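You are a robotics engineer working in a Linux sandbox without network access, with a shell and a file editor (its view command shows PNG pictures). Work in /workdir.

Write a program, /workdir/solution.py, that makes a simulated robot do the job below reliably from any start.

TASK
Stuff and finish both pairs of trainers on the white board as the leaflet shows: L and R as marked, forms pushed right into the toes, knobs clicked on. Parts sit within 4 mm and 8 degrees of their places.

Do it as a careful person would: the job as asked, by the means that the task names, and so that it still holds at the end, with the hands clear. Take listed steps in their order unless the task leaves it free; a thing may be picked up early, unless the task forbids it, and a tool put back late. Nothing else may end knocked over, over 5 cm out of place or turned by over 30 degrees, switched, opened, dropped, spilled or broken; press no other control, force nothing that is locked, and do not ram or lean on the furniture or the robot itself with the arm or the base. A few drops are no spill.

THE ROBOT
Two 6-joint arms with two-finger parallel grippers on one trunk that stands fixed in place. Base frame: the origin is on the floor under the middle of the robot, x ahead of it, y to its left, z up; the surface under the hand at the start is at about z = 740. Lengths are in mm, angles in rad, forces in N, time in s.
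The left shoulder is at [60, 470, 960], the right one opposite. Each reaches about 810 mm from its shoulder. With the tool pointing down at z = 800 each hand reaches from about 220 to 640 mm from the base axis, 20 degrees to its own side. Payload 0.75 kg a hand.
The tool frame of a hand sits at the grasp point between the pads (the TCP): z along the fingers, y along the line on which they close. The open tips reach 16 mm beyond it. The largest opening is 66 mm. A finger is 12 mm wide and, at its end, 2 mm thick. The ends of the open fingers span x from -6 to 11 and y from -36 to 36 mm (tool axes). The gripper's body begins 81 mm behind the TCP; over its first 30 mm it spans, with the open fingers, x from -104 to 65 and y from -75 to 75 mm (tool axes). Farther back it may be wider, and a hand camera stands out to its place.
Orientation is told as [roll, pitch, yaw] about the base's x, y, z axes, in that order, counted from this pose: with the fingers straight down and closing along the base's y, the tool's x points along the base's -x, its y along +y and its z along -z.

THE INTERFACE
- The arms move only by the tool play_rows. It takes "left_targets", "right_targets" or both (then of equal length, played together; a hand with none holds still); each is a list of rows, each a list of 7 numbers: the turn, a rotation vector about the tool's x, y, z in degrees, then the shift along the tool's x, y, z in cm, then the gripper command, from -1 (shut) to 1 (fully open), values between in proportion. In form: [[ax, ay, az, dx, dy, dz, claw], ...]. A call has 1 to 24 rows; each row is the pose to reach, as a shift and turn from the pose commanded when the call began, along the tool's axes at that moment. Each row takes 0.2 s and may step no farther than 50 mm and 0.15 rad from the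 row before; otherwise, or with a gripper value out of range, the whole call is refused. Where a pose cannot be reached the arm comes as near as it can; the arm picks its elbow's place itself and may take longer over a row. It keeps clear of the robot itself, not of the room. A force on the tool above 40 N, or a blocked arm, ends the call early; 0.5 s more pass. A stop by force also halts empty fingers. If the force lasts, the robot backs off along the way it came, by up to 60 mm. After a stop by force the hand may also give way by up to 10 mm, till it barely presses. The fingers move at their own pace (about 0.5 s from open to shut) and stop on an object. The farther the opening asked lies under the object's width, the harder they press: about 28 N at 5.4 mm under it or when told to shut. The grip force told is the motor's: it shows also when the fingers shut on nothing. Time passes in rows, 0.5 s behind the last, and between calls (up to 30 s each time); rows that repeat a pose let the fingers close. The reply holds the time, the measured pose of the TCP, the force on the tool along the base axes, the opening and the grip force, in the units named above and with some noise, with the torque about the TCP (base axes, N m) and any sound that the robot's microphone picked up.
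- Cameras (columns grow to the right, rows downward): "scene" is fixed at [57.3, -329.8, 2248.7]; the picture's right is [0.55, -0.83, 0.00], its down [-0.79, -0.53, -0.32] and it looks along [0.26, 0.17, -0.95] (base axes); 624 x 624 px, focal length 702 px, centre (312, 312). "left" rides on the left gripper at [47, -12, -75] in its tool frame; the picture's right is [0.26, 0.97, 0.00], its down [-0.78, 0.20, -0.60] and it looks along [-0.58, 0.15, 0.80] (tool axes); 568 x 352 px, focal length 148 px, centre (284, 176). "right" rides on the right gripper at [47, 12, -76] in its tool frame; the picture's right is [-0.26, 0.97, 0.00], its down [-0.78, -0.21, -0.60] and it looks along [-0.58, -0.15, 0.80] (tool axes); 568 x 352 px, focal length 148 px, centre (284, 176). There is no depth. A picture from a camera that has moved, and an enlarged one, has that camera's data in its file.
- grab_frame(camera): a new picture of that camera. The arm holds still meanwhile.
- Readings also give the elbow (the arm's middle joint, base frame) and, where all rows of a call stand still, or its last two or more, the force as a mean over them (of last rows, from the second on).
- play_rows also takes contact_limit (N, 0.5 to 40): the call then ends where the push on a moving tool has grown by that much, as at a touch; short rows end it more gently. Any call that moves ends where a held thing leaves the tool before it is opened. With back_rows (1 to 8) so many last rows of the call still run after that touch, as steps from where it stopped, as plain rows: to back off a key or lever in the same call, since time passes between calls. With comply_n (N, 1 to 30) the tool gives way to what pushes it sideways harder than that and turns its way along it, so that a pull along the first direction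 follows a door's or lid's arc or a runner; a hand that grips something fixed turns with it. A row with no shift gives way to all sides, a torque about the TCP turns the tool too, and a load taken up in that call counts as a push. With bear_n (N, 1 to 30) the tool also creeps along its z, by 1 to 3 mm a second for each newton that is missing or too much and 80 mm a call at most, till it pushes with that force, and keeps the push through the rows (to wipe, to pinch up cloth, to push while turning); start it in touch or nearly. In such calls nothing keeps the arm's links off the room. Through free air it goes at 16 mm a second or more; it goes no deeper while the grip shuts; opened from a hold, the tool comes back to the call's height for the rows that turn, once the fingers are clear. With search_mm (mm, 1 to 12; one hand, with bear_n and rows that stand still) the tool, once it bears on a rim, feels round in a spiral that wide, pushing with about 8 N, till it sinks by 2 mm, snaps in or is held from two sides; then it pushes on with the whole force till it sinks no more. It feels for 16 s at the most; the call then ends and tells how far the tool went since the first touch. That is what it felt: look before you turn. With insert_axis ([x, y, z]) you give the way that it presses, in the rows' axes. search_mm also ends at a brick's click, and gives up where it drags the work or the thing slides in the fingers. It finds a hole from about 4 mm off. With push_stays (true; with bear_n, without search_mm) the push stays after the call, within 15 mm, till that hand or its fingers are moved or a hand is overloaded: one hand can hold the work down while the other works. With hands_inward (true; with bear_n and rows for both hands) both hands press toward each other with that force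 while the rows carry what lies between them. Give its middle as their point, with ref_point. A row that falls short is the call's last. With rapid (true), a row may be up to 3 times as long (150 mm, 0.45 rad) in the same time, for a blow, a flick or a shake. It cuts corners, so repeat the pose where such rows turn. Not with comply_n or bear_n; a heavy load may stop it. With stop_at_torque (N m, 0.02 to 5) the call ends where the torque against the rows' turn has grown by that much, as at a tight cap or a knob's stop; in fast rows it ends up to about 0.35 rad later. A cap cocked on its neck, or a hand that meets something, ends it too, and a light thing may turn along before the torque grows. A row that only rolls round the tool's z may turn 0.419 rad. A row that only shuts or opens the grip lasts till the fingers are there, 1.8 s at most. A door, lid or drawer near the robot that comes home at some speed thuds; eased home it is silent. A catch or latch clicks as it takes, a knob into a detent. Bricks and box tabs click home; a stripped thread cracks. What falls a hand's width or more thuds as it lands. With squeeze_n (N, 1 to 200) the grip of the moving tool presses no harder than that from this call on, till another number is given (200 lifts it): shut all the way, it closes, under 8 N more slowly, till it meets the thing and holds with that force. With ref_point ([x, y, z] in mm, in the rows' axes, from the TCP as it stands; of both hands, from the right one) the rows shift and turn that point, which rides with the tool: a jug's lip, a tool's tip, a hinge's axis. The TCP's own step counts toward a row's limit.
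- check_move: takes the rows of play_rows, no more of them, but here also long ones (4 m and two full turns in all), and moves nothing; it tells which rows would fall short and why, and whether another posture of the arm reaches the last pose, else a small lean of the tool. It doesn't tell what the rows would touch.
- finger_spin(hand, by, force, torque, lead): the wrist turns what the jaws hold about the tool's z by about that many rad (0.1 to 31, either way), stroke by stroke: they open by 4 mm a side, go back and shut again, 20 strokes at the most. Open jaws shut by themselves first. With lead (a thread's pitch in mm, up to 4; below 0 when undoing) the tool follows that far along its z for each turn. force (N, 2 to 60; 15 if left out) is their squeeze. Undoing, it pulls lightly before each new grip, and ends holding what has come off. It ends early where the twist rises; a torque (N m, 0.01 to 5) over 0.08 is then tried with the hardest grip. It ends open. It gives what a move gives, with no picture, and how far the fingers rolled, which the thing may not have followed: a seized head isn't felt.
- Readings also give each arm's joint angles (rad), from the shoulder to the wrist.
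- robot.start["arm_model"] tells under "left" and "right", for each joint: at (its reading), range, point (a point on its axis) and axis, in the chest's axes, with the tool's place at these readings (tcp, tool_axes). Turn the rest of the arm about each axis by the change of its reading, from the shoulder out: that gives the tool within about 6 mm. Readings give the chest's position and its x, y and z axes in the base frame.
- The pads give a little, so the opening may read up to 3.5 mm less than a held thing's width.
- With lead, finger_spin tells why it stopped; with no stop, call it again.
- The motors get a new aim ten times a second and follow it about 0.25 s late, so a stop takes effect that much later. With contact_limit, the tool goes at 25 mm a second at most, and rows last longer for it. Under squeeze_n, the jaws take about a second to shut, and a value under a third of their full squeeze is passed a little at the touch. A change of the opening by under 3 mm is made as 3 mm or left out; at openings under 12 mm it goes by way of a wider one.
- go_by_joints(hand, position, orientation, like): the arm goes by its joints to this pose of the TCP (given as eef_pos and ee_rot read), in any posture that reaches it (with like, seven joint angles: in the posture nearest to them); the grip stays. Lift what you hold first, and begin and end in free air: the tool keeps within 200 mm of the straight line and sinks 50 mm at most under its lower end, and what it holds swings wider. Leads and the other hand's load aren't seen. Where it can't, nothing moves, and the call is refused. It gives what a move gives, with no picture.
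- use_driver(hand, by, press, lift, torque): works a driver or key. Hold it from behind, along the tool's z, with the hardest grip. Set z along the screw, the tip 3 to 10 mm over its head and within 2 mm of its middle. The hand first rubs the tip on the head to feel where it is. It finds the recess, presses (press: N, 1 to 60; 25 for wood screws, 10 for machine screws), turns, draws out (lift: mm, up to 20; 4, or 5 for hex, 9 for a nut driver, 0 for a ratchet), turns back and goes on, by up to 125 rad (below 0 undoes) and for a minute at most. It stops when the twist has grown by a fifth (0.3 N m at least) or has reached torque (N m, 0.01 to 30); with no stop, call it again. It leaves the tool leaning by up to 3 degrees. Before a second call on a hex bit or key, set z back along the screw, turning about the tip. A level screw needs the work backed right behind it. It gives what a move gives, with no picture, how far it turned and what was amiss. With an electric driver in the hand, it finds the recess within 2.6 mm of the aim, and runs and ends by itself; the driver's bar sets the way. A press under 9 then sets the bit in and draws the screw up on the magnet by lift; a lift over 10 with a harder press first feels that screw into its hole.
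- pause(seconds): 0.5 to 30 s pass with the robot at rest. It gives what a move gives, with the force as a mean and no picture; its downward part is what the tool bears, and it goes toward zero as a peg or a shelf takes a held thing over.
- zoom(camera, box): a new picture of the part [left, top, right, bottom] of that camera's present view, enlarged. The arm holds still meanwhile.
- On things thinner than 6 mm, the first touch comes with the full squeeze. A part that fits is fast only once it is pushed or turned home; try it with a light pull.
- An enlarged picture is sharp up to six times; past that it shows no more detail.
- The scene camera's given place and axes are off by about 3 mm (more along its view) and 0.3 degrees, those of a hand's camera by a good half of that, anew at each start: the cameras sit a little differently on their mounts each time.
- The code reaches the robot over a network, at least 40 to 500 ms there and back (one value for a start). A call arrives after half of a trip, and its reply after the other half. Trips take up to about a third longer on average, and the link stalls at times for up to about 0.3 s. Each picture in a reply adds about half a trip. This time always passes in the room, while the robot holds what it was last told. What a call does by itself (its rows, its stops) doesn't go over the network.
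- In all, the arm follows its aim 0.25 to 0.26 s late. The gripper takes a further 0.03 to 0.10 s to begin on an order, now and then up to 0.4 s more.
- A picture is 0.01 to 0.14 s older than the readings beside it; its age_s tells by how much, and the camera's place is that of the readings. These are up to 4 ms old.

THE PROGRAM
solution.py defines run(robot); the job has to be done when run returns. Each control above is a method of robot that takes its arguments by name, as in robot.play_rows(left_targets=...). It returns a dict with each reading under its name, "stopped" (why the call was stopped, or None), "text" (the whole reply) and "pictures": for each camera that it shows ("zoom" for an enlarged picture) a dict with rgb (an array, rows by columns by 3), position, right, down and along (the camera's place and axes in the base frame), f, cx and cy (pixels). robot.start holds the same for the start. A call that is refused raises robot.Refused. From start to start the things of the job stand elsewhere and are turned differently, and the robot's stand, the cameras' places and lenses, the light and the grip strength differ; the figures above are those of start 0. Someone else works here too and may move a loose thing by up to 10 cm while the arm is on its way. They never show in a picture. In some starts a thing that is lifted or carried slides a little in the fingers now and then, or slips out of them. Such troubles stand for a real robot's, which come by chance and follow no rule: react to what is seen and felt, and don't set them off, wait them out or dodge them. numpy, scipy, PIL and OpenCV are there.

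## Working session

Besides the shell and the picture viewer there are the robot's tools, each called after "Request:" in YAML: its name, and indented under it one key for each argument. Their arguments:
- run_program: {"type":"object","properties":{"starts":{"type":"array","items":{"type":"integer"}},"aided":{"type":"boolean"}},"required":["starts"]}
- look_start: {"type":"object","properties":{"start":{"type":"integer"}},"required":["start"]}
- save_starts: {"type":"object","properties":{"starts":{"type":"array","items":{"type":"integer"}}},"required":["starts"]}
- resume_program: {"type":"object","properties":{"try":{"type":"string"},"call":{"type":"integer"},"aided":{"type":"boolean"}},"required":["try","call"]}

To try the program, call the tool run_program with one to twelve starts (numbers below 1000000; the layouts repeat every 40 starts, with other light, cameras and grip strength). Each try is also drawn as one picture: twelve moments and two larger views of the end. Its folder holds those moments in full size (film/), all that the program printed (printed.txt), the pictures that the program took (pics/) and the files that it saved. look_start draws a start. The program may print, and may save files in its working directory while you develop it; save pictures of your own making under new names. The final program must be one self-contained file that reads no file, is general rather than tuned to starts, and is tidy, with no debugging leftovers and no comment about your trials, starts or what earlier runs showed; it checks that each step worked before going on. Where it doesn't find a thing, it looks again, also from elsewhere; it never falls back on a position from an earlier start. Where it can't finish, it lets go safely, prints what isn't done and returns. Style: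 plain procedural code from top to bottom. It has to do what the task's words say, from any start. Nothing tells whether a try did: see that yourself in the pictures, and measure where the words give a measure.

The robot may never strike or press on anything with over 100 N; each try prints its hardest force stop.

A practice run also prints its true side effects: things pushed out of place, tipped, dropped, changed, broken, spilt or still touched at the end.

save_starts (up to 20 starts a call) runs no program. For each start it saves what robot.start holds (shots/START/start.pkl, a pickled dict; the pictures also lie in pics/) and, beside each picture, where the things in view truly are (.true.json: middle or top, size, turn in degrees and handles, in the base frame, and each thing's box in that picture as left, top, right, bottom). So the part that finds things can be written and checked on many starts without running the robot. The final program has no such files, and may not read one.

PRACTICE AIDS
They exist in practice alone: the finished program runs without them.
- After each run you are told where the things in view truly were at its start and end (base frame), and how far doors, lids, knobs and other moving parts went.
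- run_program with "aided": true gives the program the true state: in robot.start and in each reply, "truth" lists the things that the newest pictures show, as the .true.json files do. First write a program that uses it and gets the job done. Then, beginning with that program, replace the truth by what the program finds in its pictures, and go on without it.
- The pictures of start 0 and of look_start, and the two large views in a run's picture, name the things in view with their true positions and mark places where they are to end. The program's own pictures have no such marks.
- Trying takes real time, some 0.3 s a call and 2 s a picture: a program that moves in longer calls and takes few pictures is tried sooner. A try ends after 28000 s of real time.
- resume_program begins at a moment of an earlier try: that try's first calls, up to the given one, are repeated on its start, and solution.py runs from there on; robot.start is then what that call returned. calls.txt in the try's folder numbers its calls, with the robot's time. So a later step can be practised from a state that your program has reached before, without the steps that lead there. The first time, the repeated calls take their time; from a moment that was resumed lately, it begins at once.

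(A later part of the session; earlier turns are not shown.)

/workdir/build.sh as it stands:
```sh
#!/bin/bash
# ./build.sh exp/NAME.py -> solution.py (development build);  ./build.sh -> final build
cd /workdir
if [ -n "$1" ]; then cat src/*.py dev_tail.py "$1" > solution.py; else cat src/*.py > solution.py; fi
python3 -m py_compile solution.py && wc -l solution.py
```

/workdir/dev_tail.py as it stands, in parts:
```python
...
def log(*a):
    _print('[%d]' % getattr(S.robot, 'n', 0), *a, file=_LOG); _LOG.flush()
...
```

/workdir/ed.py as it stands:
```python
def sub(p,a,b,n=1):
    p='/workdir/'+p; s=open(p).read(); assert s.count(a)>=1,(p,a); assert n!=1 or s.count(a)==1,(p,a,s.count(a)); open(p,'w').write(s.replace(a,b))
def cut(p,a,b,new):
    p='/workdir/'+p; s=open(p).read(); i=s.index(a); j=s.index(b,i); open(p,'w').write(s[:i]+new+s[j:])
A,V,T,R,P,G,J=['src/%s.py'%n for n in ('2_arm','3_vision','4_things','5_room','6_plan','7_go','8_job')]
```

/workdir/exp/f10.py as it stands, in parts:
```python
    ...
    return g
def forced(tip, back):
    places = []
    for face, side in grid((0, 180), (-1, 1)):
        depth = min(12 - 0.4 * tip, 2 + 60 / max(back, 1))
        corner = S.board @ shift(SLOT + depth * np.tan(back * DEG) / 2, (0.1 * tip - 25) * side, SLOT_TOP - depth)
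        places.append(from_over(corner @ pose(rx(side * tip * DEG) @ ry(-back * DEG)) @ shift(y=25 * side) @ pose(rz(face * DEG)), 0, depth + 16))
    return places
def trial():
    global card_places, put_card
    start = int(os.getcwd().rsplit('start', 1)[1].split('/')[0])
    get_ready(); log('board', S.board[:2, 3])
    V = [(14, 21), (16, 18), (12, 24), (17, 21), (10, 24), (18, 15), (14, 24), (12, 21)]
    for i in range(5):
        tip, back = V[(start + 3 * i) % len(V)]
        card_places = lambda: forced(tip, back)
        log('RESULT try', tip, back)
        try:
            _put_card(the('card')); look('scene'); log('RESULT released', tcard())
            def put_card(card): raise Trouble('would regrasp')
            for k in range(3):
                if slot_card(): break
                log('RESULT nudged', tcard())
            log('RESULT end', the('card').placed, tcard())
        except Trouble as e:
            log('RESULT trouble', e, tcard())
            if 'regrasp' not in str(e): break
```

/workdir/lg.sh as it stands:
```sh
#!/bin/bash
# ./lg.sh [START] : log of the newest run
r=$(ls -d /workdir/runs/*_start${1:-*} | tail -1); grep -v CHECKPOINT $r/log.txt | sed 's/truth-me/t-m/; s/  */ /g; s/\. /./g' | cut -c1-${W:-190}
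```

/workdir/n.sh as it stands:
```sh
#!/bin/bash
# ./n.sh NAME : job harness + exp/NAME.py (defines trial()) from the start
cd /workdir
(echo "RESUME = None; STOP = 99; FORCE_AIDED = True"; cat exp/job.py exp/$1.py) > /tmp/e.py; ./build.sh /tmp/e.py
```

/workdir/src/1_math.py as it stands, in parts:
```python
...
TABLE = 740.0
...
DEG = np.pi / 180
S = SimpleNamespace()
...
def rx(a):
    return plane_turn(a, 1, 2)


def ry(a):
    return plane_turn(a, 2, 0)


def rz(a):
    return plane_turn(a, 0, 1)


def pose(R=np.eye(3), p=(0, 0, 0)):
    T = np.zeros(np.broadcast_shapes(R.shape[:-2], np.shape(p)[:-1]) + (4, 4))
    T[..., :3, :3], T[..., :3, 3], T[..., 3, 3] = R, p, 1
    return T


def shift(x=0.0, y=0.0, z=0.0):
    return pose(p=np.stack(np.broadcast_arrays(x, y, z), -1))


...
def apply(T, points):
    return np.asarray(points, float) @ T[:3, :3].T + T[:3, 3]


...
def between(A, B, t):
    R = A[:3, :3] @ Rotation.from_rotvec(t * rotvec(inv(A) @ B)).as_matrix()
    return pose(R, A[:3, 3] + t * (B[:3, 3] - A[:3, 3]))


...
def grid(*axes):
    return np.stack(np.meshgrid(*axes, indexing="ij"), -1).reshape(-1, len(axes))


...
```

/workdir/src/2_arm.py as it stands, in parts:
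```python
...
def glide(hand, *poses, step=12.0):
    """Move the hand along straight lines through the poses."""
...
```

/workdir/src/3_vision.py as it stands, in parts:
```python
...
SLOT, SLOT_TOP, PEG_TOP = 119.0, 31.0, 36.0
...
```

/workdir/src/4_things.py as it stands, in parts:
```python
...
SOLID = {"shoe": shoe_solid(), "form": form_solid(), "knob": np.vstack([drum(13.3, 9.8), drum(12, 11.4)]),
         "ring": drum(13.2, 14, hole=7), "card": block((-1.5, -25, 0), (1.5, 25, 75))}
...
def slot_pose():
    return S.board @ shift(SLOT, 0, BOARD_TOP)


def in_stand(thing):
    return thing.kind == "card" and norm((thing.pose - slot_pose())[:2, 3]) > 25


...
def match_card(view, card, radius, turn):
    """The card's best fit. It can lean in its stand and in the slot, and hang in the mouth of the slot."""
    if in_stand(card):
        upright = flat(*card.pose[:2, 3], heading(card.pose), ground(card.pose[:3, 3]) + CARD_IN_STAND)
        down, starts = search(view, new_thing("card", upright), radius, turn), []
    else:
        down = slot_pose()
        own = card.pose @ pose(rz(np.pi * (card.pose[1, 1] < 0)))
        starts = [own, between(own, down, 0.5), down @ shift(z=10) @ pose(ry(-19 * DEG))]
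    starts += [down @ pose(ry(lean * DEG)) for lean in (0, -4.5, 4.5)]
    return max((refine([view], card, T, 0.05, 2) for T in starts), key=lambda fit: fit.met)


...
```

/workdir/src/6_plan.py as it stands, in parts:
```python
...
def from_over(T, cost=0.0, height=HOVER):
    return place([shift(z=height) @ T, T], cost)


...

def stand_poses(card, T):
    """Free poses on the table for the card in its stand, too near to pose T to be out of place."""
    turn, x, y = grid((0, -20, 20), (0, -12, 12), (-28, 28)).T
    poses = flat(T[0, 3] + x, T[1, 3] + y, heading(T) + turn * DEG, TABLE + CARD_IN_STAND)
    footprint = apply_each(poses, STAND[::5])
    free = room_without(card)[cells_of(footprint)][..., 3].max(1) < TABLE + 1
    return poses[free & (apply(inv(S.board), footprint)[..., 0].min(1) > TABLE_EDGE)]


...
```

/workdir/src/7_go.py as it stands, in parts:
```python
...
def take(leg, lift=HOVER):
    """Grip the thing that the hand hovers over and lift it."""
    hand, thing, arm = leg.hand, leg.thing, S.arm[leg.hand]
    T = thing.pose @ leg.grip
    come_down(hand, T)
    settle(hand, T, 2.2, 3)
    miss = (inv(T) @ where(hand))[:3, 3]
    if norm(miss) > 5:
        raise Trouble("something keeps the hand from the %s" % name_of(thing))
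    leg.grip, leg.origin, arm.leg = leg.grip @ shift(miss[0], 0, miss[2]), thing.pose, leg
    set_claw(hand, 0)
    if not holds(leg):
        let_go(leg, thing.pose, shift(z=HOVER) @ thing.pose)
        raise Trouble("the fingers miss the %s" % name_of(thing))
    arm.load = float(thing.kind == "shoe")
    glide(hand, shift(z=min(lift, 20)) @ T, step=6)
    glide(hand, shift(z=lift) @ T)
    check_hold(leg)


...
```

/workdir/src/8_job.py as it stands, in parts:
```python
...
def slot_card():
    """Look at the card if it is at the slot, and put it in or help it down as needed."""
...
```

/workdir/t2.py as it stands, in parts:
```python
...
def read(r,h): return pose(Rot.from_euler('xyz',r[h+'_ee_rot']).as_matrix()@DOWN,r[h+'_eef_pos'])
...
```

Request:
run_program:
  starts: [0,1,4,7,10,11]
  aided: true

```text
start 0: the program ran to its end; ended at 381 s after 229 calls; force stops 0; side effects: none; picture: runs/064_start0/film.png
truly, at the start (base frame, mm): small black trainer middle [519.0, -297.0, 787.0], turned -91.0 degrees; small shoe form middle [325.0, 401.0, 756.0], turned 115.0 degrees; small black trainer middle [537.0, 396.0, 787.0], turned -108.0 degrees; small shoe form middle [346.0, 266.0, 756.0], turned -178.0 degrees; small orange trainer middle [518.0, 232.0, 787.0], turned -83.0 degrees; small shoe form middle [343.0, -305.0, 756.0], turned -3.0 degrees; small orange trainer middle [615.0, -448.0, 787.0], turned 75.0 degrees; small shoe form middle [412.0, -503.0, 756.0], turned -51.0 degrees; black size ring middle [330.0, -93.0, 747.0], turned 17.0 degrees; orange size ring middle [291.0, -39.0, 747.0], turned -9.0 degrees; yellow lot card middle [306.0, -212.0, 782.0], turned -7.0 degrees; lacing knob middle [340.0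, 165.0, 746.0], turned -17.0 degrees; lacing knob middle [315.0, 103.0, 746.0], turned -178.0 degrees; lacing knob middle [274.0, 27.0, 746.0], turned -160.0 degrees; lacing knob middle [344.0, -41.0, 746.0], turned 88.0 degrees; small orange left trainer tongue middle [520.0, 233.0, 805.0], turned to 0.0 degrees (shut -40.0, open 75.0)
truly, at the end (base frame, mm): small black trainer middle [519.0, -297.0, 787.0], turned -91.0 degrees; small shoe form middle [325.0, 401.0, 756.0], turned 115.0 degrees; small black trainer middle [537.0, 396.0, 787.0], turned -108.0 degrees; small shoe form middle [346.0, 266.0, 756.0], turned -178.0 degrees; small orange trainer middle [518.0, 232.0, 787.0], turned -83.0 degrees; small shoe form middle [343.0, -305.0, 756.0], turned -3.0 degrees; small orange trainer middle [615.0, -448.0, 787.0], turned 75.0 degrees; small shoe form middle [412.0, -503.0, 756.0], turned -51.0 degrees; black size ring middle [330.0, -93.0, 747.0], turned 17.0 degrees; orange size ring middle [291.0, -39.0, 747.0], turned -9.0 degrees; yellow lot card middle [606.0, -35.0, 793.0], turned -90.0 degrees; lacing knob middle [340.0, 165.0, 746.0], turned -17.0 degrees; lacing knob middle [315.0, 103.0, 746.0], turned -178.0 degrees; lacing knob middle [274.0, 27.0, 746.0], turned -160.0 degrees; lacing knob middle [344.0, -41.0, 746.0], turned 88.0 degrees; leaflet middle [774.0, -42.0, 873.0], turned -86.0 degrees
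truly, parts that move: small orange left trainer tongue turns from -40 (shut) to 75 (open) degrees: 0 at the start, 0 to 0 on the way, 0 at the end; small black left trainer tongue turns from -40 (shut) to 75 (open) degrees: 0 at the start, 0 to 0 on the way, 0 at the end

start 1: the program ran to its end; ended at 143 s after 84 calls; force stops 0; side effects: none; picture: runs/064_start1/film.png
truly, at the start (base frame, mm): small black trainer middle [491.0, -329.0, 787.0], turned -92.0 degrees; small shoe form middle [285.0, 421.0, 756.0], turned -172.0 degrees; small black trainer middle [460.0, 386.0, 787.0], turned -85.0 degrees; small shoe form middle [289.0, 219.0, 756.0], turned 11.0 degrees; small orange trainer middle [469.0, 241.0, 787.0], turned -85.0 degrees; small shoe form middle [315.0, -292.0, 756.0], turned 7.0 degrees; small orange trainer middle [576.0, -501.0, 787.0], turned 61.0 degrees; small shoe form middle [293.0, -433.0, 756.0], turned 121.0 degrees; black size ring middle [229.0, -149.0, 747.0], turned -90.0 degrees; orange size ring middle [225.0, -286.0, 747.0], turned 106.0 degrees; yellow lot card middle [268.0, -203.0, 782.0], turned 0.0 degrees; lacing knob middle [258.0, 135.0, 746.0], turned -90.0 degrees; lacing knob middle [244.0, 63.0, 746.0], turned 14.0 degrees; lacing knob middle [271.0, -43.0, 746.0], turned 27.0 degrees; lacing knob middle [235.0, -103.0, 746.0], turned 8.0 degrees; card stand middle [268.0, -203.0, 749.0], turned 0.0 degrees
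truly, at the end (base frame, mm): small black trainer middle [491.0, -329.0, 787.0], turned -92.0 degrees; small shoe form middle [285.0, 421.0, 756.0], turned -172.0 degrees; small black trainer middle [460.0, 386.0, 787.0], turned -85.0 degrees; small shoe form middle [289.0, 219.0, 756.0], turned 11.0 degrees; small orange trainer middle [469.0, 241.0, 787.0], turned -85.0 degrees; small shoe form middle [315.0, -292.0, 756.0], turned 7.0 degrees; small orange trainer middle [576.0, -501.0, 787.0], turned 61.0 degrees; small shoe form middle [293.0, -433.0, 756.0], turned 121.0 degrees; black size ring middle [229.0, -149.0, 747.0], turned -90.0 degrees; orange size ring middle [225.0, -286.0, 747.0], turned 106.0 degrees; yellow lot card middle [494.0, -55.0, 756.0], turned -54.0 degrees; lacing knob middle [258.0, 135.0, 746.0], turned -90.0 degrees; lacing knob middle [244.0, 63.0, 746.0], turned 14.0 degrees; lacing knob middle [271.0, -43.0, 746.0], turned 27.0 degrees; lacing knob middle [235.0, -103.0, 746.0], turned 8.0 degrees; leaflet middle [722.0, 37.0, 873.0], turned -87.0 degrees
truly, parts that move: small black left trainer tongue turns from -40 (shut) to 75 (open) degrees: 0 at the start, 0 to 0 on the way, 0 at the end; small orange left trainer tongue turns from -40 (shut) to 75 (open) degrees: 0 at the start, 0 to 0 on the way, 0 at the end; small black right trainer tongue turns from -40 (shut) to 75 (open) degrees: 0 at the start, 0 to 0 on the way, 0 at the end; small orange right trainer tongue turns from -40 (shut) to 75 (open) degrees: 0 at the start, 0 to 0 on the way, 0 at the end

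start 4: the program ran to its end; ended at 125 s after 68 calls; force stops 0; side effects: none; picture: runs/064_start4/film.png
truly, at the start (base frame, mm): small black trainer middle [555.0, -238.0, 787.0], turned -92.0 degrees; small shoe form middle [279.0, 430.0, 756.0], turned 134.0 degrees; small black trainer middle [517.0, 418.0, 787.0], turned -78.0 degrees; small shoe form middle [322.0, 282.0, 756.0], turned 176.0 degrees; small orange trainer middle [518.0, 279.0, 787.0], turned -86.0 degrees; small shoe form middle [348.0, -262.0, 756.0], turned 30.0 degrees; small orange trainer middle [535.0, -459.0, 787.0], turned -37.0 degrees; small shoe form middle [346.0, -470.0, 756.0], turned 162.0 degrees; black size ring middle [324.0, -105.0, 747.0], turned 1.0 degrees; orange size ring middle [315.0, -33.0, 747.0], turned 50.0 degrees; yellow lot card middle [312.0, -163.0, 782.0], turned -5.0 degrees; lacing knob middle [339.0, 122.0, 746.0], turned -93.0 degrees; lacing knob middle [312.0, 194.0, 746.0], turned 67.0 degrees; lacing knob middle [335.0, 60.0, 746.0], turned 130.0 degrees; lacing knob middle [283.0, 55.0, 746.0], turned -167.0 degrees; card stand middle [312.0, -163.0, 749.0], turned -5.0 degrees
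truly, at the end (base frame, mm): small black trainer middle [555.0, -238.0, 787.0], turned -92.0 degrees; small shoe form middle [279.0, 430.0, 756.0], turned 134.0 degrees; small black trainer middle [517.0, 418.0, 787.0], turned -78.0 degrees; small shoe form middle [322.0, 282.0, 756.0], turned 176.0 degrees; small orange trainer middle [518.0, 279.0, 787.0], turned -86.0 degrees; small shoe form middle [348.0, -262.0, 756.0], turned 30.0 degrees; small orange trainer middle [535.0, -459.0, 787.0], turned -37.0 degrees; small shoe form middle [346.0, -470.0, 756.0], turned 162.0 degrees; black size ring middle [324.0, -105.0, 747.0], turned 1.0 degrees; orange size ring middle [315.0, -33.0, 747.0], turned 50.0 degrees; yellow lot card middle [587.0, 17.0, 800.0], turned -93.0 degrees; lacing knob middle [339.0, 122.0, 746.0], turned -93.0 degrees; lacing knob middle [312.0, 194.0, 746.0], turned 67.0 degrees; lacing knob middle [335.0, 60.0, 746.0], turned 130.0 degrees; lacing knob middle [283.0, 55.0, 746.0], turned -167.0 degrees; leaflet middle [769.0, 42.0, 873.0], turned -96.0 degrees
truly, parts that move: small orange left trainer tongue turns from -40 (shut) to 75 (open) degrees: 0 at the start, 0 to 0 on the way, 0 at the end; small black left trainer tongue turns from -40 (shut) to 75 (open) degrees: 0 at the start, 0 to 0 on the way, 0 at the end; small orange right trainer tongue turns from -40 (shut) to 75 (open) degrees: 0 at the start, 0 to 0 on the way, 0 at the end

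start 7: the program ran to its end; ended at 200 s after 109 calls; force stops 0; side effects: none; picture: runs/064_start7/film.png
truly, at the start (base frame, mm): small black trainer middle [478.0, -195.0, 787.0], turned -99.0 degrees; small shoe form middle [348.0, 574.0, 756.0], turned 51.0 degrees; small black trainer middle [584.0, 555.0, 787.0], turned 65.0 degrees; small shoe form middle [321.0, 329.0, 756.0], turned -10.0 degrees; small orange trainer middle [561.0, 364.0, 787.0], turned -117.0 degrees; small shoe form middle [294.0, -253.0, 756.0], turned 20.0 degrees; small orange trainer middle [673.0, -348.0, 787.0], turned -79.0 degrees; small shoe form middle [366.0, -401.0, 756.0], turned 96.0 degrees; black size ring middle [336.0, -19.0, 747.0], turned -1.0 degrees; orange size ring middle [287.0, 23.0, 747.0], turned 170.0 degrees; yellow lot card middle [300.0, -92.0, 782.0], turned 7.0 degrees; lacing knob middle [392.0, 290.0, 746.0], turned -94.0 degrees; lacing knob middle [343.0, 160.0, 746.0], turned 144.0 degrees; lacing knob middle [284.0, 146.0, 746.0], turned 138.0 degrees; lacing knob middle [345.0, 107.0, 746.0], turned -162.0 degrees; small black left trainer tongue middle [480.0, -195.0, 805.0], turned to 0.0 degrees (shut -40.0, open 75.0)
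truly, at the end (base frame, mm): small black trainer middle [478.0, -195.0, 787.0], turned -99.0 degrees; small shoe form middle [348.0, 574.0, 756.0], turned 51.0 degrees; small black trainer middle [584.0, 555.0, 787.0], turned 65.0 degrees; small shoe form middle [321.0, 329.0, 756.0], turned -10.0 degrees; small orange trainer middle [561.0, 364.0, 787.0], turned -117.0 degrees; small shoe form middle [294.0, -253.0, 756.0], turned 20.0 degrees; small orange trainer middle [673.0, -348.0, 787.0], turned -79.0 degrees; small shoe form middle [366.0, -401.0, 756.0], turned 96.0 degrees; black size ring middle [336.0, -19.0, 747.0], turned -1.0 degrees; orange size ring middle [287.0, 23.0, 747.0], turned 170.0 degrees; yellow lot card middle [586.0, 58.0, 801.0], turned 95.0 degrees; lacing knob middle [392.0, 290.0, 746.0], turned -94.0 degrees; lacing knob middle [343.0, 160.0, 746.0], turned 144.0 degrees; lacing knob middle [284.0, 146.0, 746.0], turned 138.0 degrees; lacing knob middle [345.0, 107.0, 746.0], turned -162.0 degrees; leaflet middle [805.0, 21.0, 873.0], turned -89.0 degrees
truly, parts that move: small black left trainer tongue turns from -40 (shut) to 75 (open) degrees: 0 at the start, 0 to 0 on the way, 0 at the end; small orange left trainer tongue turns from -40 (shut) to 75 (open) degrees: 0 at the start, 0 to 0 on the way, 0 at the end

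start 10: the program ran to its end; ended at 112 s after 69 calls; force stops 0; side effects: none; picture: runs/064_start10/film.png
truly, at the start (base frame, mm): small black trainer middle [513.0, -194.0, 787.0], turned -89.0 degrees; small shoe form middle [369.0, 603.0, 756.0], turned -40.0 degrees; small black trainer middle [583.0, 594.0, 787.0], turned 62.0 degrees; small shoe form middle [329.0, 383.0, 756.0], turned 173.0 degrees; small orange trainer middle [520.0, 395.0, 787.0], turned -103.0 degrees; small shoe form middle [325.0, -134.0, 756.0], turned 22.0 degrees; small orange trainer middle [533.0, -375.0, 787.0], turned 175.0 degrees; small shoe form middle [330.0, -287.0, 756.0], turned -27.0 degrees; black size ring middle [335.0, 59.0, 747.0], turned 122.0 degrees; orange size ring middle [263.0, 281.0, 747.0], turned 103.0 degrees; yellow lot card middle [320.0, -37.0, 782.0], turned -6.0 degrees; lacing knob middle [329.0, 297.0, 746.0], turned -91.0 degrees; lacing knob middle [338.0, 237.0, 746.0], turned -109.0 degrees; lacing knob middle [320.0, 180.0, 746.0], turned 158.0 degrees; lacing knob middle [307.0, 111.0, 746.0], turned -101.0 degrees; small black left trainer tongue middle [515.0, -193.0, 805.0], turned to 0.0 degrees (shut -40.0, open 75.0)
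truly, at the end (base frame, mm): small black trainer middle [513.0, -194.0, 787.0], turned -89.0 degrees; small shoe form middle [369.0, 603.0, 756.0], turned -40.0 degrees; small black trainer middle [583.0, 594.0, 787.0], turned 62.0 degrees; small shoe form middle [329.0, 383.0, 756.0], turned 173.0 degrees; small orange trainer middle [520.0, 395.0, 787.0], turned -103.0 degrees; small shoe form middle [325.0, -134.0, 756.0], turned 22.0 degrees; small orange trainer middle [533.0, -375.0, 787.0], turned 175.0 degrees; small shoe form middle [330.0, -287.0, 756.0], turned -27.0 degrees; black size ring middle [335.0, 59.0, 747.0], turned 122.0 degrees; orange size ring middle [263.0, 281.0, 747.0], turned 103.0 degrees; yellow lot card middle [565.0, 115.0, 765.0], turned 90.0 degrees; lacing knob middle [329.0, 297.0, 746.0], turned -91.0 degrees; lacing knob middle [338.0, 237.0, 746.0], turned -109.0 degrees; lacing knob middle [320.0, 180.0, 746.0], turned 158.0 degrees; lacing knob middle [307.0, 111.0, 746.0], turned -101.0 degrees; leaflet middle [790.0, 98.0, 873.0], turned -92.0 degrees
truly, parts that move: small black left trainer tongue turns from -40 (shut) to 75 (open) degrees: 0 at the start, 0 to 0 on the way, 0 at the end; small orange left trainer tongue turns from -40 (shut) to 75 (open) degrees: 0 at the start, 0 to 0 on the way, 0 at the end

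start 11: the program ran to its end; ended at 210 s after 104 calls; force stops 0; side effects: none; picture: runs/064_start11/film.png
truly, at the start (base frame, mm): small black trainer middle [492.0, -325.0, 787.0], turned 89.0 degrees; small shoe form middle [319.0, 404.0, 756.0], turned 15.0 degrees; small black trainer middle [609.0, 369.0, 787.0], turned 76.0 degrees; small shoe form middle [281.0, 261.0, 756.0], turned -167.0 degrees; small orange trainer middle [451.0, 217.0, 787.0], turned 94.0 degrees; small shoe form middle [285.0, -380.0, 756.0], turned 68.0 degrees; small orange trainer middle [477.0, -515.0, 787.0], turned 41.0 degrees; small shoe form middle [291.0, -547.0, 756.0], turned 19.0 degrees; black size ring middle [213.0, 32.0, 747.0], turned 74.0 degrees; orange size ring middle [283.0, -45.0, 747.0], turned -138.0 degrees; yellow lot card middle [261.0, -254.0, 782.0], turned -4.0 degrees; lacing knob middle [281.0, 149.0, 746.0], turned 36.0 degrees; lacing knob middle [264.0, 78.0, 746.0], turned -76.0 degrees; lacing knob middle [291.0, 12.0, 746.0], turned 172.0 degrees; lacing knob middle [237.0, -128.0, 746.0], turned 165.0 degrees; small black left trainer tongue middle [490.0, -326.0, 805.0], turned to 0.0 degrees (shut -40.0, open 75.0)
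truly, at the end (base frame, mm): small black trainer middle [492.0, -325.0, 787.0], turned 89.0 degrees; small shoe form middle [319.0, 404.0, 756.0], turned 15.0 degrees; small black trainer middle [609.0, 369.0, 787.0], turned 76.0 degrees; small shoe form middle [281.0, 261.0, 756.0], turned -167.0 degrees; small orange trainer middle [451.0, 217.0, 787.0], turned 94.0 degrees; small shoe form middle [285.0, -380.0, 756.0], turned 68.0 degrees; small orange trainer middle [477.0, -515.0, 787.0], turned 41.0 degrees; small shoe form middle [291.0, -547.0, 756.0], turned 19.0 degrees; black size ring middle [213.0, 32.0, 747.0], turned 74.0 degrees; orange size ring middle [283.0, -45.0, 747.0], turned -138.0 degrees; yellow lot card middle [535.0, -27.0, 802.0], turned 84.0 degrees; lacing knob middle [281.0, 149.0, 746.0], turned 36.0 degrees; lacing knob middle [264.0, 78.0, 746.0], turned -76.0 degrees; lacing knob middle [291.0, 12.0, 746.0], turned 172.0 degrees; lacing knob middle [237.0, -128.0, 746.0], turned 165.0 degrees; leaflet middle [726.0, -38.0, 873.0], turned -102.0 degrees
truly, parts that move: small black left trainer tongue turns from -40 (shut) to 75 (open) degrees: 0 at the start, 0 to 0 on the way, 0 at the end; small orange left trainer tongue turns from -40 (shut) to 75 (open) degrees: 0 at the start, 0 to 0 on the way, 0 at the end; small orange right trainer tongue turns from -40 (shut) to 75 (open) degrees: 0 at the start, 0 to 0 on the way, 0 at the end
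```

```bash
cd /workdir && for s in 0 1 4 7 10 11; do echo == $s; ./lg.sh $s | grep "RESULT\|seek\|card seen\|NUDGE\|in width\|Trouble\|While" | grep -v "truth .-1[5-9]" | cut -c1-150; done
```

```text
== 0
[46] RESULT try 14 21
[63] seek aside [0.0.] lag -0.2
[64] in width 50.0 q [ 0.87 0.96 1.1 -1.31 0.56 1.58] t-m [-0.7 -1.3 -1.] yaw -5.8 tilt 25/25
[68] RESULT released [103.1 8.5 64.] tilt 26 yaw -95
[73] card seen [104.9.4 63.7] tip 12.6 back 22.8 yaw 0.5 | truth [103.1 8.5 64.] tilt 26 yaw -95
[73] NUDGE
[77] RESULT nudged [117.1 -0.6 54.] tilt 3 yaw -90
[80] card seen [117.7 -0.4 53.8] tip -0.3 back 2.3 yaw 0.7 | truth [117.1 -0.6 54.] tilt 3 yaw -90
[80] RESULT end True [117.1 -0.6 54.] tilt 3 yaw -90
[80] RESULT try 17 21
[86] card seen [117.6 0.4 53.9] tip -0.0 back 2.7 yaw 0.0 | truth [117.1 -0.6 54.] tilt 3 yaw -90
[98] seek aside [0.0.] lag -0.7
[99] in width 50.0 q [ 0.88 1.0.98 -1.1 0.65 1.33] t-m [-0.3 -0.4 -1.3] yaw -6.8 tilt 27/27
[103] RESULT released [107.1 7.5 65.] tilt 22 yaw -94
[108] card seen [107.4 7.3 65.] tip 13.6 back 17.4 yaw 0.5 | truth [107.1 7.5 64.] tilt 22 yaw -94
[108] NUDGE
[112] RESULT nudged [119.1 0.4 53.] tilt 0 yaw -90
[115] card seen [120.0.3 53.5] tip -0.0 back -0.0 yaw 0.5 | truth [119.1 0.4 53.] tilt 0 yaw -90
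[115] RESULT end True [119.1 0.4 53.] tilt 0 yaw -90
[115] RESULT try 14 24
[121] card seen [119.5 1.54.1] tip -0.0 back -0.0 yaw 0.0 | truth [119.1 0.4 53.] tilt 0 yaw -90
[138] seek aside [0.0.] lag 0.7
[139] in width 49.6 q [ 0.88 0.95 1.15 -1.47 0.55 1.73] t-m [-0.5 -0.2 -1.4] yaw -6.3 tilt 27/27
[143] RESULT released [103.1 8.5 64.] tilt 28 yaw -92
[148] card seen [104.2 9.1 64.] tip 12.0 back 25.0 yaw 3.9 | truth [103.1 8.5 64.] tilt 28 yaw -92
[148] NUDGE
[152] RESULT nudged [117.1 -1.6 54.] tilt 3 yaw -90
[155] card seen [119.5 -1.9 53.4] tip 0.3 back 3.3 yaw -0.1 | truth [117.1 -1.6 54.] tilt 3 yaw -90
[155] RESULT end True [117.1 -1.6 54.] tilt 3 yaw -90
[155] RESULT try 16 18
[161] card seen [117.9 -0.7 54.] tip -0.1 back 2.8 yaw -0.1 | truth [117.1 -1.6 54.] tilt 3 yaw -90
[180] seek aside [0.0.] lag -0.5
[181] in width 48.6 q [ 0.88 1.0.98 -1.12 0.65 1.32] t-m [-0.6 -0.8 -1.3] yaw -5.5 tilt 24/23
[185] RESULT released [117.1 -1.6 54.] tilt 4 yaw -90
[190] card seen [116.6 -1.3 53.5] tip -0.4 back 3.3 yaw 0.9 | truth [117.1 -1.6 54.] tilt 4 yaw -90
[190] RESULT end True [117.1 -1.6 54.] tilt 4 yaw -90
[190] RESULT try 10 24
[196] card seen [117.1 -1.2 53.8] tip -0.0 back 3.9 yaw -0.1 | truth [117.1 -1.6 54.] tilt 4 yaw -90
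[212] seek aside [0.0.] lag -0.2
[213] in width 50.0 q [ 0.86 0.93 1.21 -1.59 0.51 1.9 ] t-m [-1.1 -0.6 -1.3] yaw -4.6 tilt 25/25
[217] RESULT released [105.1 4.5 63.] tilt 22 yaw -93
[222] card seen [106.6 4.5 63.] tip 7.6 back 20.9 yaw 0.1 | truth [105.1 4.5 63.] tilt 22 yaw -93
[222] NUDGE
[226] RESULT nudged [119.1 -0.6 53.] tilt 0 yaw -90
[229] card seen [120.7 -0.1 53.8] tip 0.3 back 0.7 yaw -0.2 | truth [119.1 -0.6 53.] tilt 0 yaw -90
[229] RESULT end True [119.1 -0.6 53.] tilt 0 yaw -90
== 1
[46] RESULT try 16 18
[65] seek aside [0.0.] lag -0.5
[66] in width 49.7 q [ 0.94 0.87 1.24 -1.27 0.64 1.59] t-m [-0.7 0.2 -1.3] yaw -6.2 tilt 24/23
[70] RESULT released [116.3 0.4 53.] tilt 5 yaw -90
[75] card seen [117.8 -0.5 53.1] tip -0.2 back 5.0 yaw 0.1 | truth [116.3 0.4 53.] tilt 5 yaw -90
[75] RESULT end True [116.3 0.4 53.] tilt 5 yaw -90
[75] RESULT try 10 24
[77] card seen [116.8 0.1 53.4] tip -0.0 back 4.8 yaw -0.2 | truth [116.3 0.4 53.] tilt 5 yaw -90
[84] RESULT trouble the left arm was stopped: stopped in row 4 (left hand): the held thing left the tool; the commanded pose is now the measured one [
== 4
[44] RESULT try 10 24
[58] seek aside [0.0.] lag 0.2
[59] in width 49.6 q [ 0.93 1.05 0.97 -1.37 0.57 1.58] t-m [-1.5 -2.5 -1.9] yaw -4.5 tilt 26/26
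[63] RESULT released [99.9 1.60.] tilt 31 yaw -93
[68] card seen [116.8 -1.3 53.] tip 0.7 back 0.8 yaw 6.4 | truth [99.9 1.60.] tilt 31 yaw -93
[68] card seen [116.8 -1.3 53.] tip 0.7 back 0.8 yaw 6.4 | truth [99.9 1.60.] tilt 31 yaw -93
[68] RESULT trouble the card is not where it was [99.9 1.60.] tilt 31 yaw -93
== 7
[45] RESULT try 12 21
[62] seek aside [0.0.] lag -0.4
[63] in width 49.0 q [ 0.8 0.86 1.29 -1.44 0.5 1.68] t-m [-1.0.9 -1.2] yaw 5.4 tilt 24/24
[67] RESULT released [106.-2.8 63.] tilt 21 yaw 93
[70] card seen [108.1 -4.6 62.7] tip -7.6 back 19.7 yaw -0.2 | truth [106.-2.8 63.] tilt 21 yaw 93
[70] NUDGE
[77] RESULT nudged [119.-0.8 53.] tilt 0 yaw 90
[81] card seen [120.6 -1.5 53.9] tip 0.3 back 0.6 yaw -0.3 | truth [119.-0.8 53.] tilt 0 yaw 90
[81] RESULT end True [119.-0.8 53.] tilt 0 yaw 90
[81] RESULT try 12 24
[83] card seen [119.8 -0.9 54.] tip -0.0 back -0.2 yaw 0.1 | truth [119.-0.8 53.] tilt 0 yaw 90
[101] seek aside [0.0.] lag -0.1
[102] in width 49.9 q [ 0.8 0.86 1.3 -1.44 0.49 1.68] t-m [-1.0.6 -1.1] yaw 5.0 tilt 26/26
[106] RESULT released [99.-6.8 61.] tilt 32 yaw 95
[109] card seen [105.9 -6.8 64.8] tip -11.6 back 25.4 yaw -4.7 | truth [99.-6.8 61.] tilt 32 yaw 95
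[109] card seen [105.9 -6.8 64.8] tip -11.6 back 25.4 yaw -4.7 | truth [99.-6.8 61.] tilt 32 yaw 95
[109] RESULT trouble the card is not where it was [99.-6.8 61.] tilt 32 yaw 95
== 10
[45] RESULT try 12 24
[61] seek aside [0.0.] lag 0.5
[62] in width 49.9 q [ 0.76 0.79 1.49 -1.95 0.51 2.08] t-m [-1.1 0.1 -0.8] yaw 5.1 tilt 26/26
[66] RESULT released [78.1 0.3 25.] tilt 101 yaw 90
[69] card seen [123.7 -0.1 53.6] tip -0.2 back -5.0 yaw -0.4 | truth [78.1 0.3 25.] tilt 101 yaw 90
[69] card seen [123.7 -0.1 53.6] tip -0.2 back -5.0 yaw -0.4 | truth [78.1 0.3 25.] tilt 101 yaw 90
[69] RESULT trouble the card is not where it was [78.1 0.3 25.] tilt 101 yaw 90
== 11
[42] RESULT try 17 21
[60] seek aside [0.0.] lag -1.0
[61] in width 49.1 q [ 0.95 0.92 1.15 -1.11 0.98 1.96] t-m [-1.-0.6 -0.8] yaw 6.8 tilt 27/26
[65] RESULT released [107.9 -10.9 65.] tilt 21 yaw 94
[70] card seen [108.3 -10.7 64.6] tip -13.9 back 15.6 yaw 0.2 | truth [107.9 -10.9 64.] tilt 21 yaw 94
[70] NUDGE
[74] RESULT nudged [121.-2.54.] tilt 4 yaw 90
[77] card seen [122.8 -1.4 53.7] tip 0.2 back -3.4 yaw -0.2 | truth [121.-2.54.] tilt 4 yaw 90
[77] RESULT end True [121.-2.54.] tilt 4 yaw 90
[77] RESULT try 14 24
[83] card seen [121.7 -0.6 54.] tip -0.0 back -3.9 yaw 0.1 | truth [121.-2.54.] tilt 4 yaw 90
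[94] seek aside [0.0.] lag -0.1
[95] in width 49.0 q [ 0.93 0.86 1.33 -1.46 0.66 1.71] t-m [-0.8 -1.4 -1.7] yaw -6.4 tilt 27/27
[99] RESULT released [98.7.1 62.] tilt 33 yaw 84
[104] card seen [103.6 10.1 65.2] tip 15.3 back 25.4 yaw 5.8 | truth [98.7.1 62.] tilt 33 yaw 84
[104] card seen [103.6 10.1 65.2] tip 15.3 back 25.4 yaw 5.8 | truth [98.7.1 62.] tilt 33 yaw 84
[104] RESULT trouble the card is not where it was [98.7.1 62.] tilt 33 yaw 84
```

```bash
cd /workdir && python3 - <<'EOF'
exec(open('/workdir/ed.py').read())
sub(T,'''def in_stand(thing):''','''def card_in_mouth(tip, back):
    """The card in the mouth of the slot, tipped about a lower corner and leaning back by so many degrees."""
    side, depth = np.copysign(1, tip), min(max(12 - 0.4 * abs(tip), 6), 2 + 60 / max(back, 1))
    corner = S.board @ shift(SLOT + depth * np.tan(back * DEG) / 2, 0.1 * tip - 25 * side, SLOT_TOP - depth)
    return corner @ pose(rx(tip * DEG) @ ry(-back * DEG)) @ shift(y=25 * side)


def in_stand(thing):''')
sub(T,'''        down = slot_pose()
        own = card.pose @ pose(rz(np.pi * (card.pose[1, 1] < 0)))
        starts = [own, between(own, down, 0.5), down @ shift(z=10) @ pose(ry(-19 * DEG))]
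''','''        down, starts = slot_pose(), [card.pose, *[card_in_mouth(*way) for way in grid((-12, -4, 4, 12), (10, 20, 30))]]
''')
cut(P,'''    places = []
    for face, side, tip, back in grid((0, 180)''','def stand_poses','''    tips = np.array([4, 7, 10, 12, 14, 16, 18, 20])
    places = []
    for face, tip, back in grid((0, 180), np.r_[0, tips, -tips], range(0, 22, 3)):
        T = card_in_mouth(tip, back) @ pose(rz(face * DEG))
        rise = TABLE + SLOT_TOP + 16 - apply(T, SOLID["card"])[:, 2].min()
        places.append(from_over(T, (abs(tip) / 9) ** 3 + (back / 9) ** 3 + 0.05 * (abs(tip) + back), rise))
    return places


''')
sub(G,'glide(hand, shift(z=min(lift, 20)) @ T, step=6)','glide(hand, shift(*min(lift, 20) * thing.pose[:3, 2]) @ T, step=6)')
cut('exp/f10.py','def forced','def trial','''def forced(tip, back):
    return [from_over(card_in_mouth(side * tip, back) @ pose(rz(face * DEG)), 0, 22) for face, side in grid((0, 180), (-1, 1))]
_plan_nudge = plan_nudge
def plan_nudge(card):
    cost, hand, path = _plan_nudge(card); path[2] = shift(-SHORT) @ path[2]; log('RESULT short', 3 + SHORT)
    return cost, hand, path
''')
sub('exp/f10.py','[(14, 21), (16, 18), (12, 24), (17, 21), (10, 24), (18, 15), (14, 24), (12, 21)]','[(18, 15), (20, 12), (20, 18), (16, 21), (22, 15), (18, 18), (20, 21), (14, 21)]')
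sub('exp/f10.py','global card_places, put_card','global card_places, put_card, SHORT')
sub('exp/f10.py','range(5)','range(7)')
sub('exp/f10.py','''                if slot_card(): break''','''                SHORT = (9, 6, 3, 0)[k]
                if slot_card(): break''')
sub('exp/f10.py','for k in range(3)','for k in range(4)')
EOF
./n.sh f10
```

```text
2211 solution.py
```

Request:
run_program:
  starts: [0,7,10,4]
  aided: true

```text
start 0: the program ran to its end; ended at 187 s after 116 calls; force stops 0; side effects: none; picture: runs/065_start0/film.png
truly, at the start (base frame, mm): small black trainer middle [519.0, -297.0, 787.0], turned -91.0 degrees; small shoe form middle [325.0, 401.0, 756.0], turned 115.0 degrees; small black trainer middle [537.0, 396.0, 787.0], turned -108.0 degrees; small shoe form middle [346.0, 266.0, 756.0], turned -178.0 degrees; small orange trainer middle [518.0, 232.0, 787.0], turned -83.0 degrees; small shoe form middle [343.0, -305.0, 756.0], turned -3.0 degrees; small orange trainer middle [615.0, -448.0, 787.0], turned 75.0 degrees; small shoe form middle [412.0, -503.0, 756.0], turned -51.0 degrees; black size ring middle [330.0, -93.0, 747.0], turned 17.0 degrees; orange size ring middle [291.0, -39.0, 747.0], turned -9.0 degrees; yellow lot card middle [306.0, -212.0, 782.0], turned -7.0 degrees; lacing knob middle [340.0, 165.0, 746.0], turned -17.0 degrees; lacing knob middle [315.0, 103.0, 746.0], turned -178.0 degrees; lacing knob middle [274.0, 27.0, 746.0], turned -160.0 degrees; lacing knob middle [344.0, -41.0, 746.0], turned 88.0 degrees; small orange left trainer tongue middle [520.0, 233.0, 805.0], turned to 0.0 degrees (shut -40.0, open 75.0)
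truly, at the end (base frame, mm): small black trainer middle [519.0, -297.0, 787.0], turned -91.0 degrees; small shoe form middle [325.0, 401.0, 756.0], turned 115.0 degrees; small black trainer middle [537.0, 396.0, 787.0], turned -108.0 degrees; small shoe form middle [346.0, 266.0, 756.0], turned -178.0 degrees; small orange trainer middle [518.0, 232.0, 787.0], turned -83.0 degrees; small shoe form middle [343.0, -305.0, 756.0], turned -3.0 degrees; small orange trainer middle [615.0, -448.0, 787.0], turned 75.0 degrees; small shoe form middle [412.0, -503.0, 756.0], turned -51.0 degrees; black size ring middle [330.0, -93.0, 747.0], turned 17.0 degrees; orange size ring middle [291.0, -39.0, 747.0], turned -9.0 degrees; yellow lot card middle [609.0, -29.0, 798.0], turned -89.0 degrees; lacing knob middle [340.0, 165.0, 746.0], turned -17.0 degrees; lacing knob middle [315.0, 103.0, 746.0], turned -178.0 degrees; lacing knob middle [274.0, 27.0, 746.0], turned -160.0 degrees; lacing knob middle [344.0, -41.0, 746.0], turned 88.0 degrees; leaflet middle [774.0, -42.0, 873.0], turned -86.0 degrees
truly, parts that move: small orange left trainer tongue turns from -40 (shut) to 75 (open) degrees: 0 at the start, 0 to 0 on the way, 0 at the end; small black left trainer tongue turns from -40 (shut) to 75 (open) degrees: 0 at the start, 0 to 0 on the way, 0 at the end

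start 7: the program ran to its end; ended at 142 s after 84 calls; force stops 0; side effects: none; picture: runs/065_start7/film.png
truly, at the start (base frame, mm): small black trainer middle [478.0, -195.0, 787.0], turned -99.0 degrees; small shoe form middle [348.0, 574.0, 756.0], turned 51.0 degrees; small black trainer middle [584.0, 555.0, 787.0], turned 65.0 degrees; small shoe form middle [321.0, 329.0, 756.0], turned -10.0 degrees; small orange trainer middle [561.0, 364.0, 787.0], turned -117.0 degrees; small shoe form middle [294.0, -253.0, 756.0], turned 20.0 degrees; small orange trainer middle [673.0, -348.0, 787.0], turned -79.0 degrees; small shoe form middle [366.0, -401.0, 756.0], turned 96.0 degrees; black size ring middle [336.0, -19.0, 747.0], turned -1.0 degrees; orange size ring middle [287.0, 23.0, 747.0], turned 170.0 degrees; yellow lot card middle [300.0, -92.0, 782.0], turned 7.0 degrees; lacing knob middle [392.0, 290.0, 746.0], turned -94.0 degrees; lacing knob middle [343.0, 160.0, 746.0], turned 144.0 degrees; lacing knob middle [284.0, 146.0, 746.0], turned 138.0 degrees; lacing knob middle [345.0, 107.0, 746.0], turned -162.0 degrees; small black left trainer tongue middle [480.0, -195.0, 805.0], turned to 0.0 degrees (shut -40.0, open 75.0)
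truly, at the end (base frame, mm): small black trainer middle [478.0, -195.0, 787.0], turned -99.0 degrees; small shoe form middle [348.0, 574.0, 756.0], turned 51.0 degrees; small black trainer middle [584.0, 555.0, 787.0], turned 65.0 degrees; small shoe form middle [321.0, 329.0, 756.0], turned -10.0 degrees; small orange trainer middle [561.0, 364.0, 787.0], turned -117.0 degrees; small shoe form middle [294.0, -253.0, 756.0], turned 20.0 degrees; small orange trainer middle [673.0, -348.0, 787.0], turned -79.0 degrees; small shoe form middle [366.0, -401.0, 756.0], turned 96.0 degrees; black size ring middle [336.0, -19.0, 747.0], turned -1.0 degrees; orange size ring middle [287.0, 23.0, 747.0], turned 170.0 degrees; yellow lot card middle [606.0, 64.0, 793.0], turned 90.0 degrees; lacing knob middle [392.0, 290.0, 746.0], turned -94.0 degrees; lacing knob middle [343.0, 160.0, 746.0], turned 144.0 degrees; lacing knob middle [284.0, 146.0, 746.0], turned 138.0 degrees; lacing knob middle [345.0, 107.0, 746.0], turned -162.0 degrees; leaflet middle [805.0, 21.0, 873.0], turned -89.0 degrees
truly, parts that move: small black left trainer tongue turns from -40 (shut) to 75 (open) degrees: 0 at the start, 0 to 0 on the way, 0 at the end; small orange left trainer tongue turns from -40 (shut) to 75 (open) degrees: 0 at the start, 0 to 0 on the way, 0 at the end

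start 10: the program ran to its end; ended at 164 s after 109 calls; force stops 1, the hardest at 40 N; side effects: kids card is still touched; picture: runs/065_start10/film.png
truly, at the start (base frame, mm): small black trainer middle [513.0, -194.0, 787.0], turned -89.0 degrees; small shoe form middle [369.0, 603.0, 756.0], turned -40.0 degrees; small black trainer middle [583.0, 594.0, 787.0], turned 62.0 degrees; small shoe form middle [329.0, 383.0, 756.0], turned 173.0 degrees; small orange trainer middle [520.0, 395.0, 787.0], turned -103.0 degrees; small shoe form middle [325.0, -134.0, 756.0], turned 22.0 degrees; small orange trainer middle [533.0, -375.0, 787.0], turned 175.0 degrees; small shoe form middle [330.0, -287.0, 756.0], turned -27.0 degrees; black size ring middle [335.0, 59.0, 747.0], turned 122.0 degrees; orange size ring middle [263.0, 281.0, 747.0], turned 103.0 degrees; yellow lot card middle [320.0, -37.0, 782.0], turned -6.0 degrees; lacing knob middle [329.0, 297.0, 746.0], turned -91.0 degrees; lacing knob middle [338.0, 237.0, 746.0], turned -109.0 degrees; lacing knob middle [320.0, 180.0, 746.0], turned 158.0 degrees; lacing knob middle [307.0, 111.0, 746.0], turned -101.0 degrees; small black left trainer tongue middle [515.0, -193.0, 805.0], turned to 0.0 degrees (shut -40.0, open 75.0)
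truly, at the end (base frame, mm): small black trainer middle [513.0, -194.0, 787.0], turned -89.0 degrees; small shoe form middle [369.0, 603.0, 756.0], turned -40.0 degrees; small black trainer middle [583.0, 594.0, 787.0], turned 62.0 degrees; small shoe form middle [329.0, 383.0, 756.0], turned 173.0 degrees; small orange trainer middle [520.0, 395.0, 787.0], turned -103.0 degrees; small shoe form middle [325.0, -134.0, 756.0], turned 22.0 degrees; small orange trainer middle [533.0, -375.0, 787.0], turned 175.0 degrees; small shoe form middle [330.0, -287.0, 756.0], turned -27.0 degrees; black size ring middle [335.0, 59.0, 747.0], turned 122.0 degrees; orange size ring middle [263.0, 281.0, 747.0], turned 103.0 degrees; yellow lot card middle [603.0, 118.0, 801.0], turned 91.0 degrees; lacing knob middle [329.0, 297.0, 746.0], turned -91.0 degrees; lacing knob middle [338.0, 237.0, 746.0], turned -109.0 degrees; lacing knob middle [320.0, 180.0, 746.0], turned 158.0 degrees; lacing knob middle [307.0, 111.0, 746.0], turned -101.0 degrees; leaflet middle [790.0, 98.0, 873.0], turned -92.0 degrees
truly, parts that move: small black left trainer tongue turns from -40 (shut) to 75 (open) degrees: 0 at the start, 0 to 0 on the way, 0 at the end; small orange left trainer tongue turns from -40 (shut) to 75 (open) degrees: 0 at the start, 0 to 0 on the way, 0 at the end

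start 4: the program ran to its end; ended at 143 s after 85 calls; force stops 1, the hardest at 40 N; side effects: kids card is still touched; picture: runs/065_start4/film.png
truly, at the start (base frame, mm): small black trainer middle [555.0, -238.0, 787.0], turned -92.0 degrees; small shoe form middle [279.0, 430.0, 756.0], turned 134.0 degrees; small black trainer middle [517.0, 418.0, 787.0], turned -78.0 degrees; small shoe form middle [322.0, 282.0, 756.0], turned 176.0 degrees; small orange trainer middle [518.0, 279.0, 787.0], turned -86.0 degrees; small shoe form middle [348.0, -262.0, 756.0], turned 30.0 degrees; small orange trainer middle [535.0, -459.0, 787.0], turned -37.0 degrees; small shoe form middle [346.0, -470.0, 756.0], turned 162.0 degrees; black size ring middle [324.0, -105.0, 747.0], turned 1.0 degrees; orange size ring middle [315.0, -33.0, 747.0], turned 50.0 degrees; yellow lot card middle [312.0, -163.0, 782.0], turned -5.0 degrees; lacing knob middle [339.0, 122.0, 746.0], turned -93.0 degrees; lacing knob middle [312.0, 194.0, 746.0], turned 67.0 degrees; lacing knob middle [335.0, 60.0, 746.0], turned 130.0 degrees; lacing knob middle [283.0, 55.0, 746.0], turned -167.0 degrees; card stand middle [312.0, -163.0, 749.0], turned -5.0 degrees
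truly, at the end (base frame, mm): small black trainer middle [555.0, -238.0, 787.0], turned -92.0 degrees; small shoe form middle [279.0, 430.0, 756.0], turned 134.0 degrees; small black trainer middle [517.0, 418.0, 787.0], turned -78.0 degrees; small shoe form middle [322.0, 282.0, 756.0], turned 176.0 degrees; small orange trainer middle [518.0, 279.0, 787.0], turned -86.0 degrees; small shoe form middle [348.0, -262.0, 756.0], turned 30.0 degrees; small orange trainer middle [535.0, -459.0, 787.0], turned -37.0 degrees; small shoe form middle [346.0, -470.0, 756.0], turned 162.0 degrees; black size ring middle [324.0, -105.0, 747.0], turned 1.0 degrees; orange size ring middle [315.0, -33.0, 747.0], turned 50.0 degrees; yellow lot card middle [600.0, 26.0, 804.0], turned 90.0 degrees; lacing knob middle [339.0, 122.0, 746.0], turned -93.0 degrees; lacing knob middle [312.0, 194.0, 746.0], turned 67.0 degrees; lacing knob middle [335.0, 60.0, 746.0], turned 130.0 degrees; lacing knob middle [283.0, 55.0, 746.0], turned -167.0 degrees; leaflet middle [769.0, 42.0, 873.0], turned -96.0 degrees
truly, parts that move: small orange left trainer tongue turns from -40 (shut) to 75 (open) degrees: 0 at the start, 0 to 0 on the way, 0 at the end; small black left trainer tongue turns from -40 (shut) to 75 (open) degrees: 0 at the start, 0 to 0 on the way, 0 at the end
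```

```bash
cd /workdir && for s in 0 7 10 4; do echo == $s; ./lg.sh $s | grep "RESULT\|Trouble\|While\|FAILED" | sed 's/^\[[0-9]*\] RESULT//' | tr '\n' ' ' | sed 's/ try/\ntry/g' | cut -c1-250; echo; done
```

```text
== 0

try 18 15  released [119.2 5.4 58.] tilt 14 yaw -91  short 12  nudged [119.2 5.4 58.] tilt 14 yaw -91  trouble would regrasp [119.2 5.4 58.] tilt 14 yaw -91 
try 16 21  released [107.2 7.4 65.] tilt 23 yaw -95  short 12  nudged [122.2 5.4 58.] tilt 15 yaw -89  trouble the card is not where it was [122.2 5.4 58.] tilt 15 yaw -89 

== 7

try 14 21  released [119.-0.8 53.] tilt 0 yaw 90  end True [119.-0.8 53.] tilt 0 yaw 90 
try 20 18  trouble something keeps the hand from the card [119.-0.8 53.] tilt 0 yaw 90 

== 10

try 20 18  released [119.1 1.3 54.] tilt 0 yaw 90  end True [119.1 1.3 53.] tilt 0 yaw 90 
try 18 18  released [109.1 -10.7 65.] tilt 22 yaw 94  short 12  nudged [119.1 0.3 53.] tilt 0 yaw 90  end True [119.1 0.3 53.] tilt 0 yaw 90 
try 18 15  trouble the left arm was stopped: stopped in row 6 (left hand): the force on the tool passed its limit at 40 N (the readings are from after the stop); the commanded pose is now  

== 4

try 22 15  released [115.9 5.58.] tilt 15 yaw 89  trouble would regrasp [115.9 5.58.] tilt 15 yaw 89 
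try 14 21  trouble the left arm was stopped: stopped in row 5 (left hand): the force on the tool passed its limit at 40 N (the readings are from after the stop); the commanded pose is now t 
```

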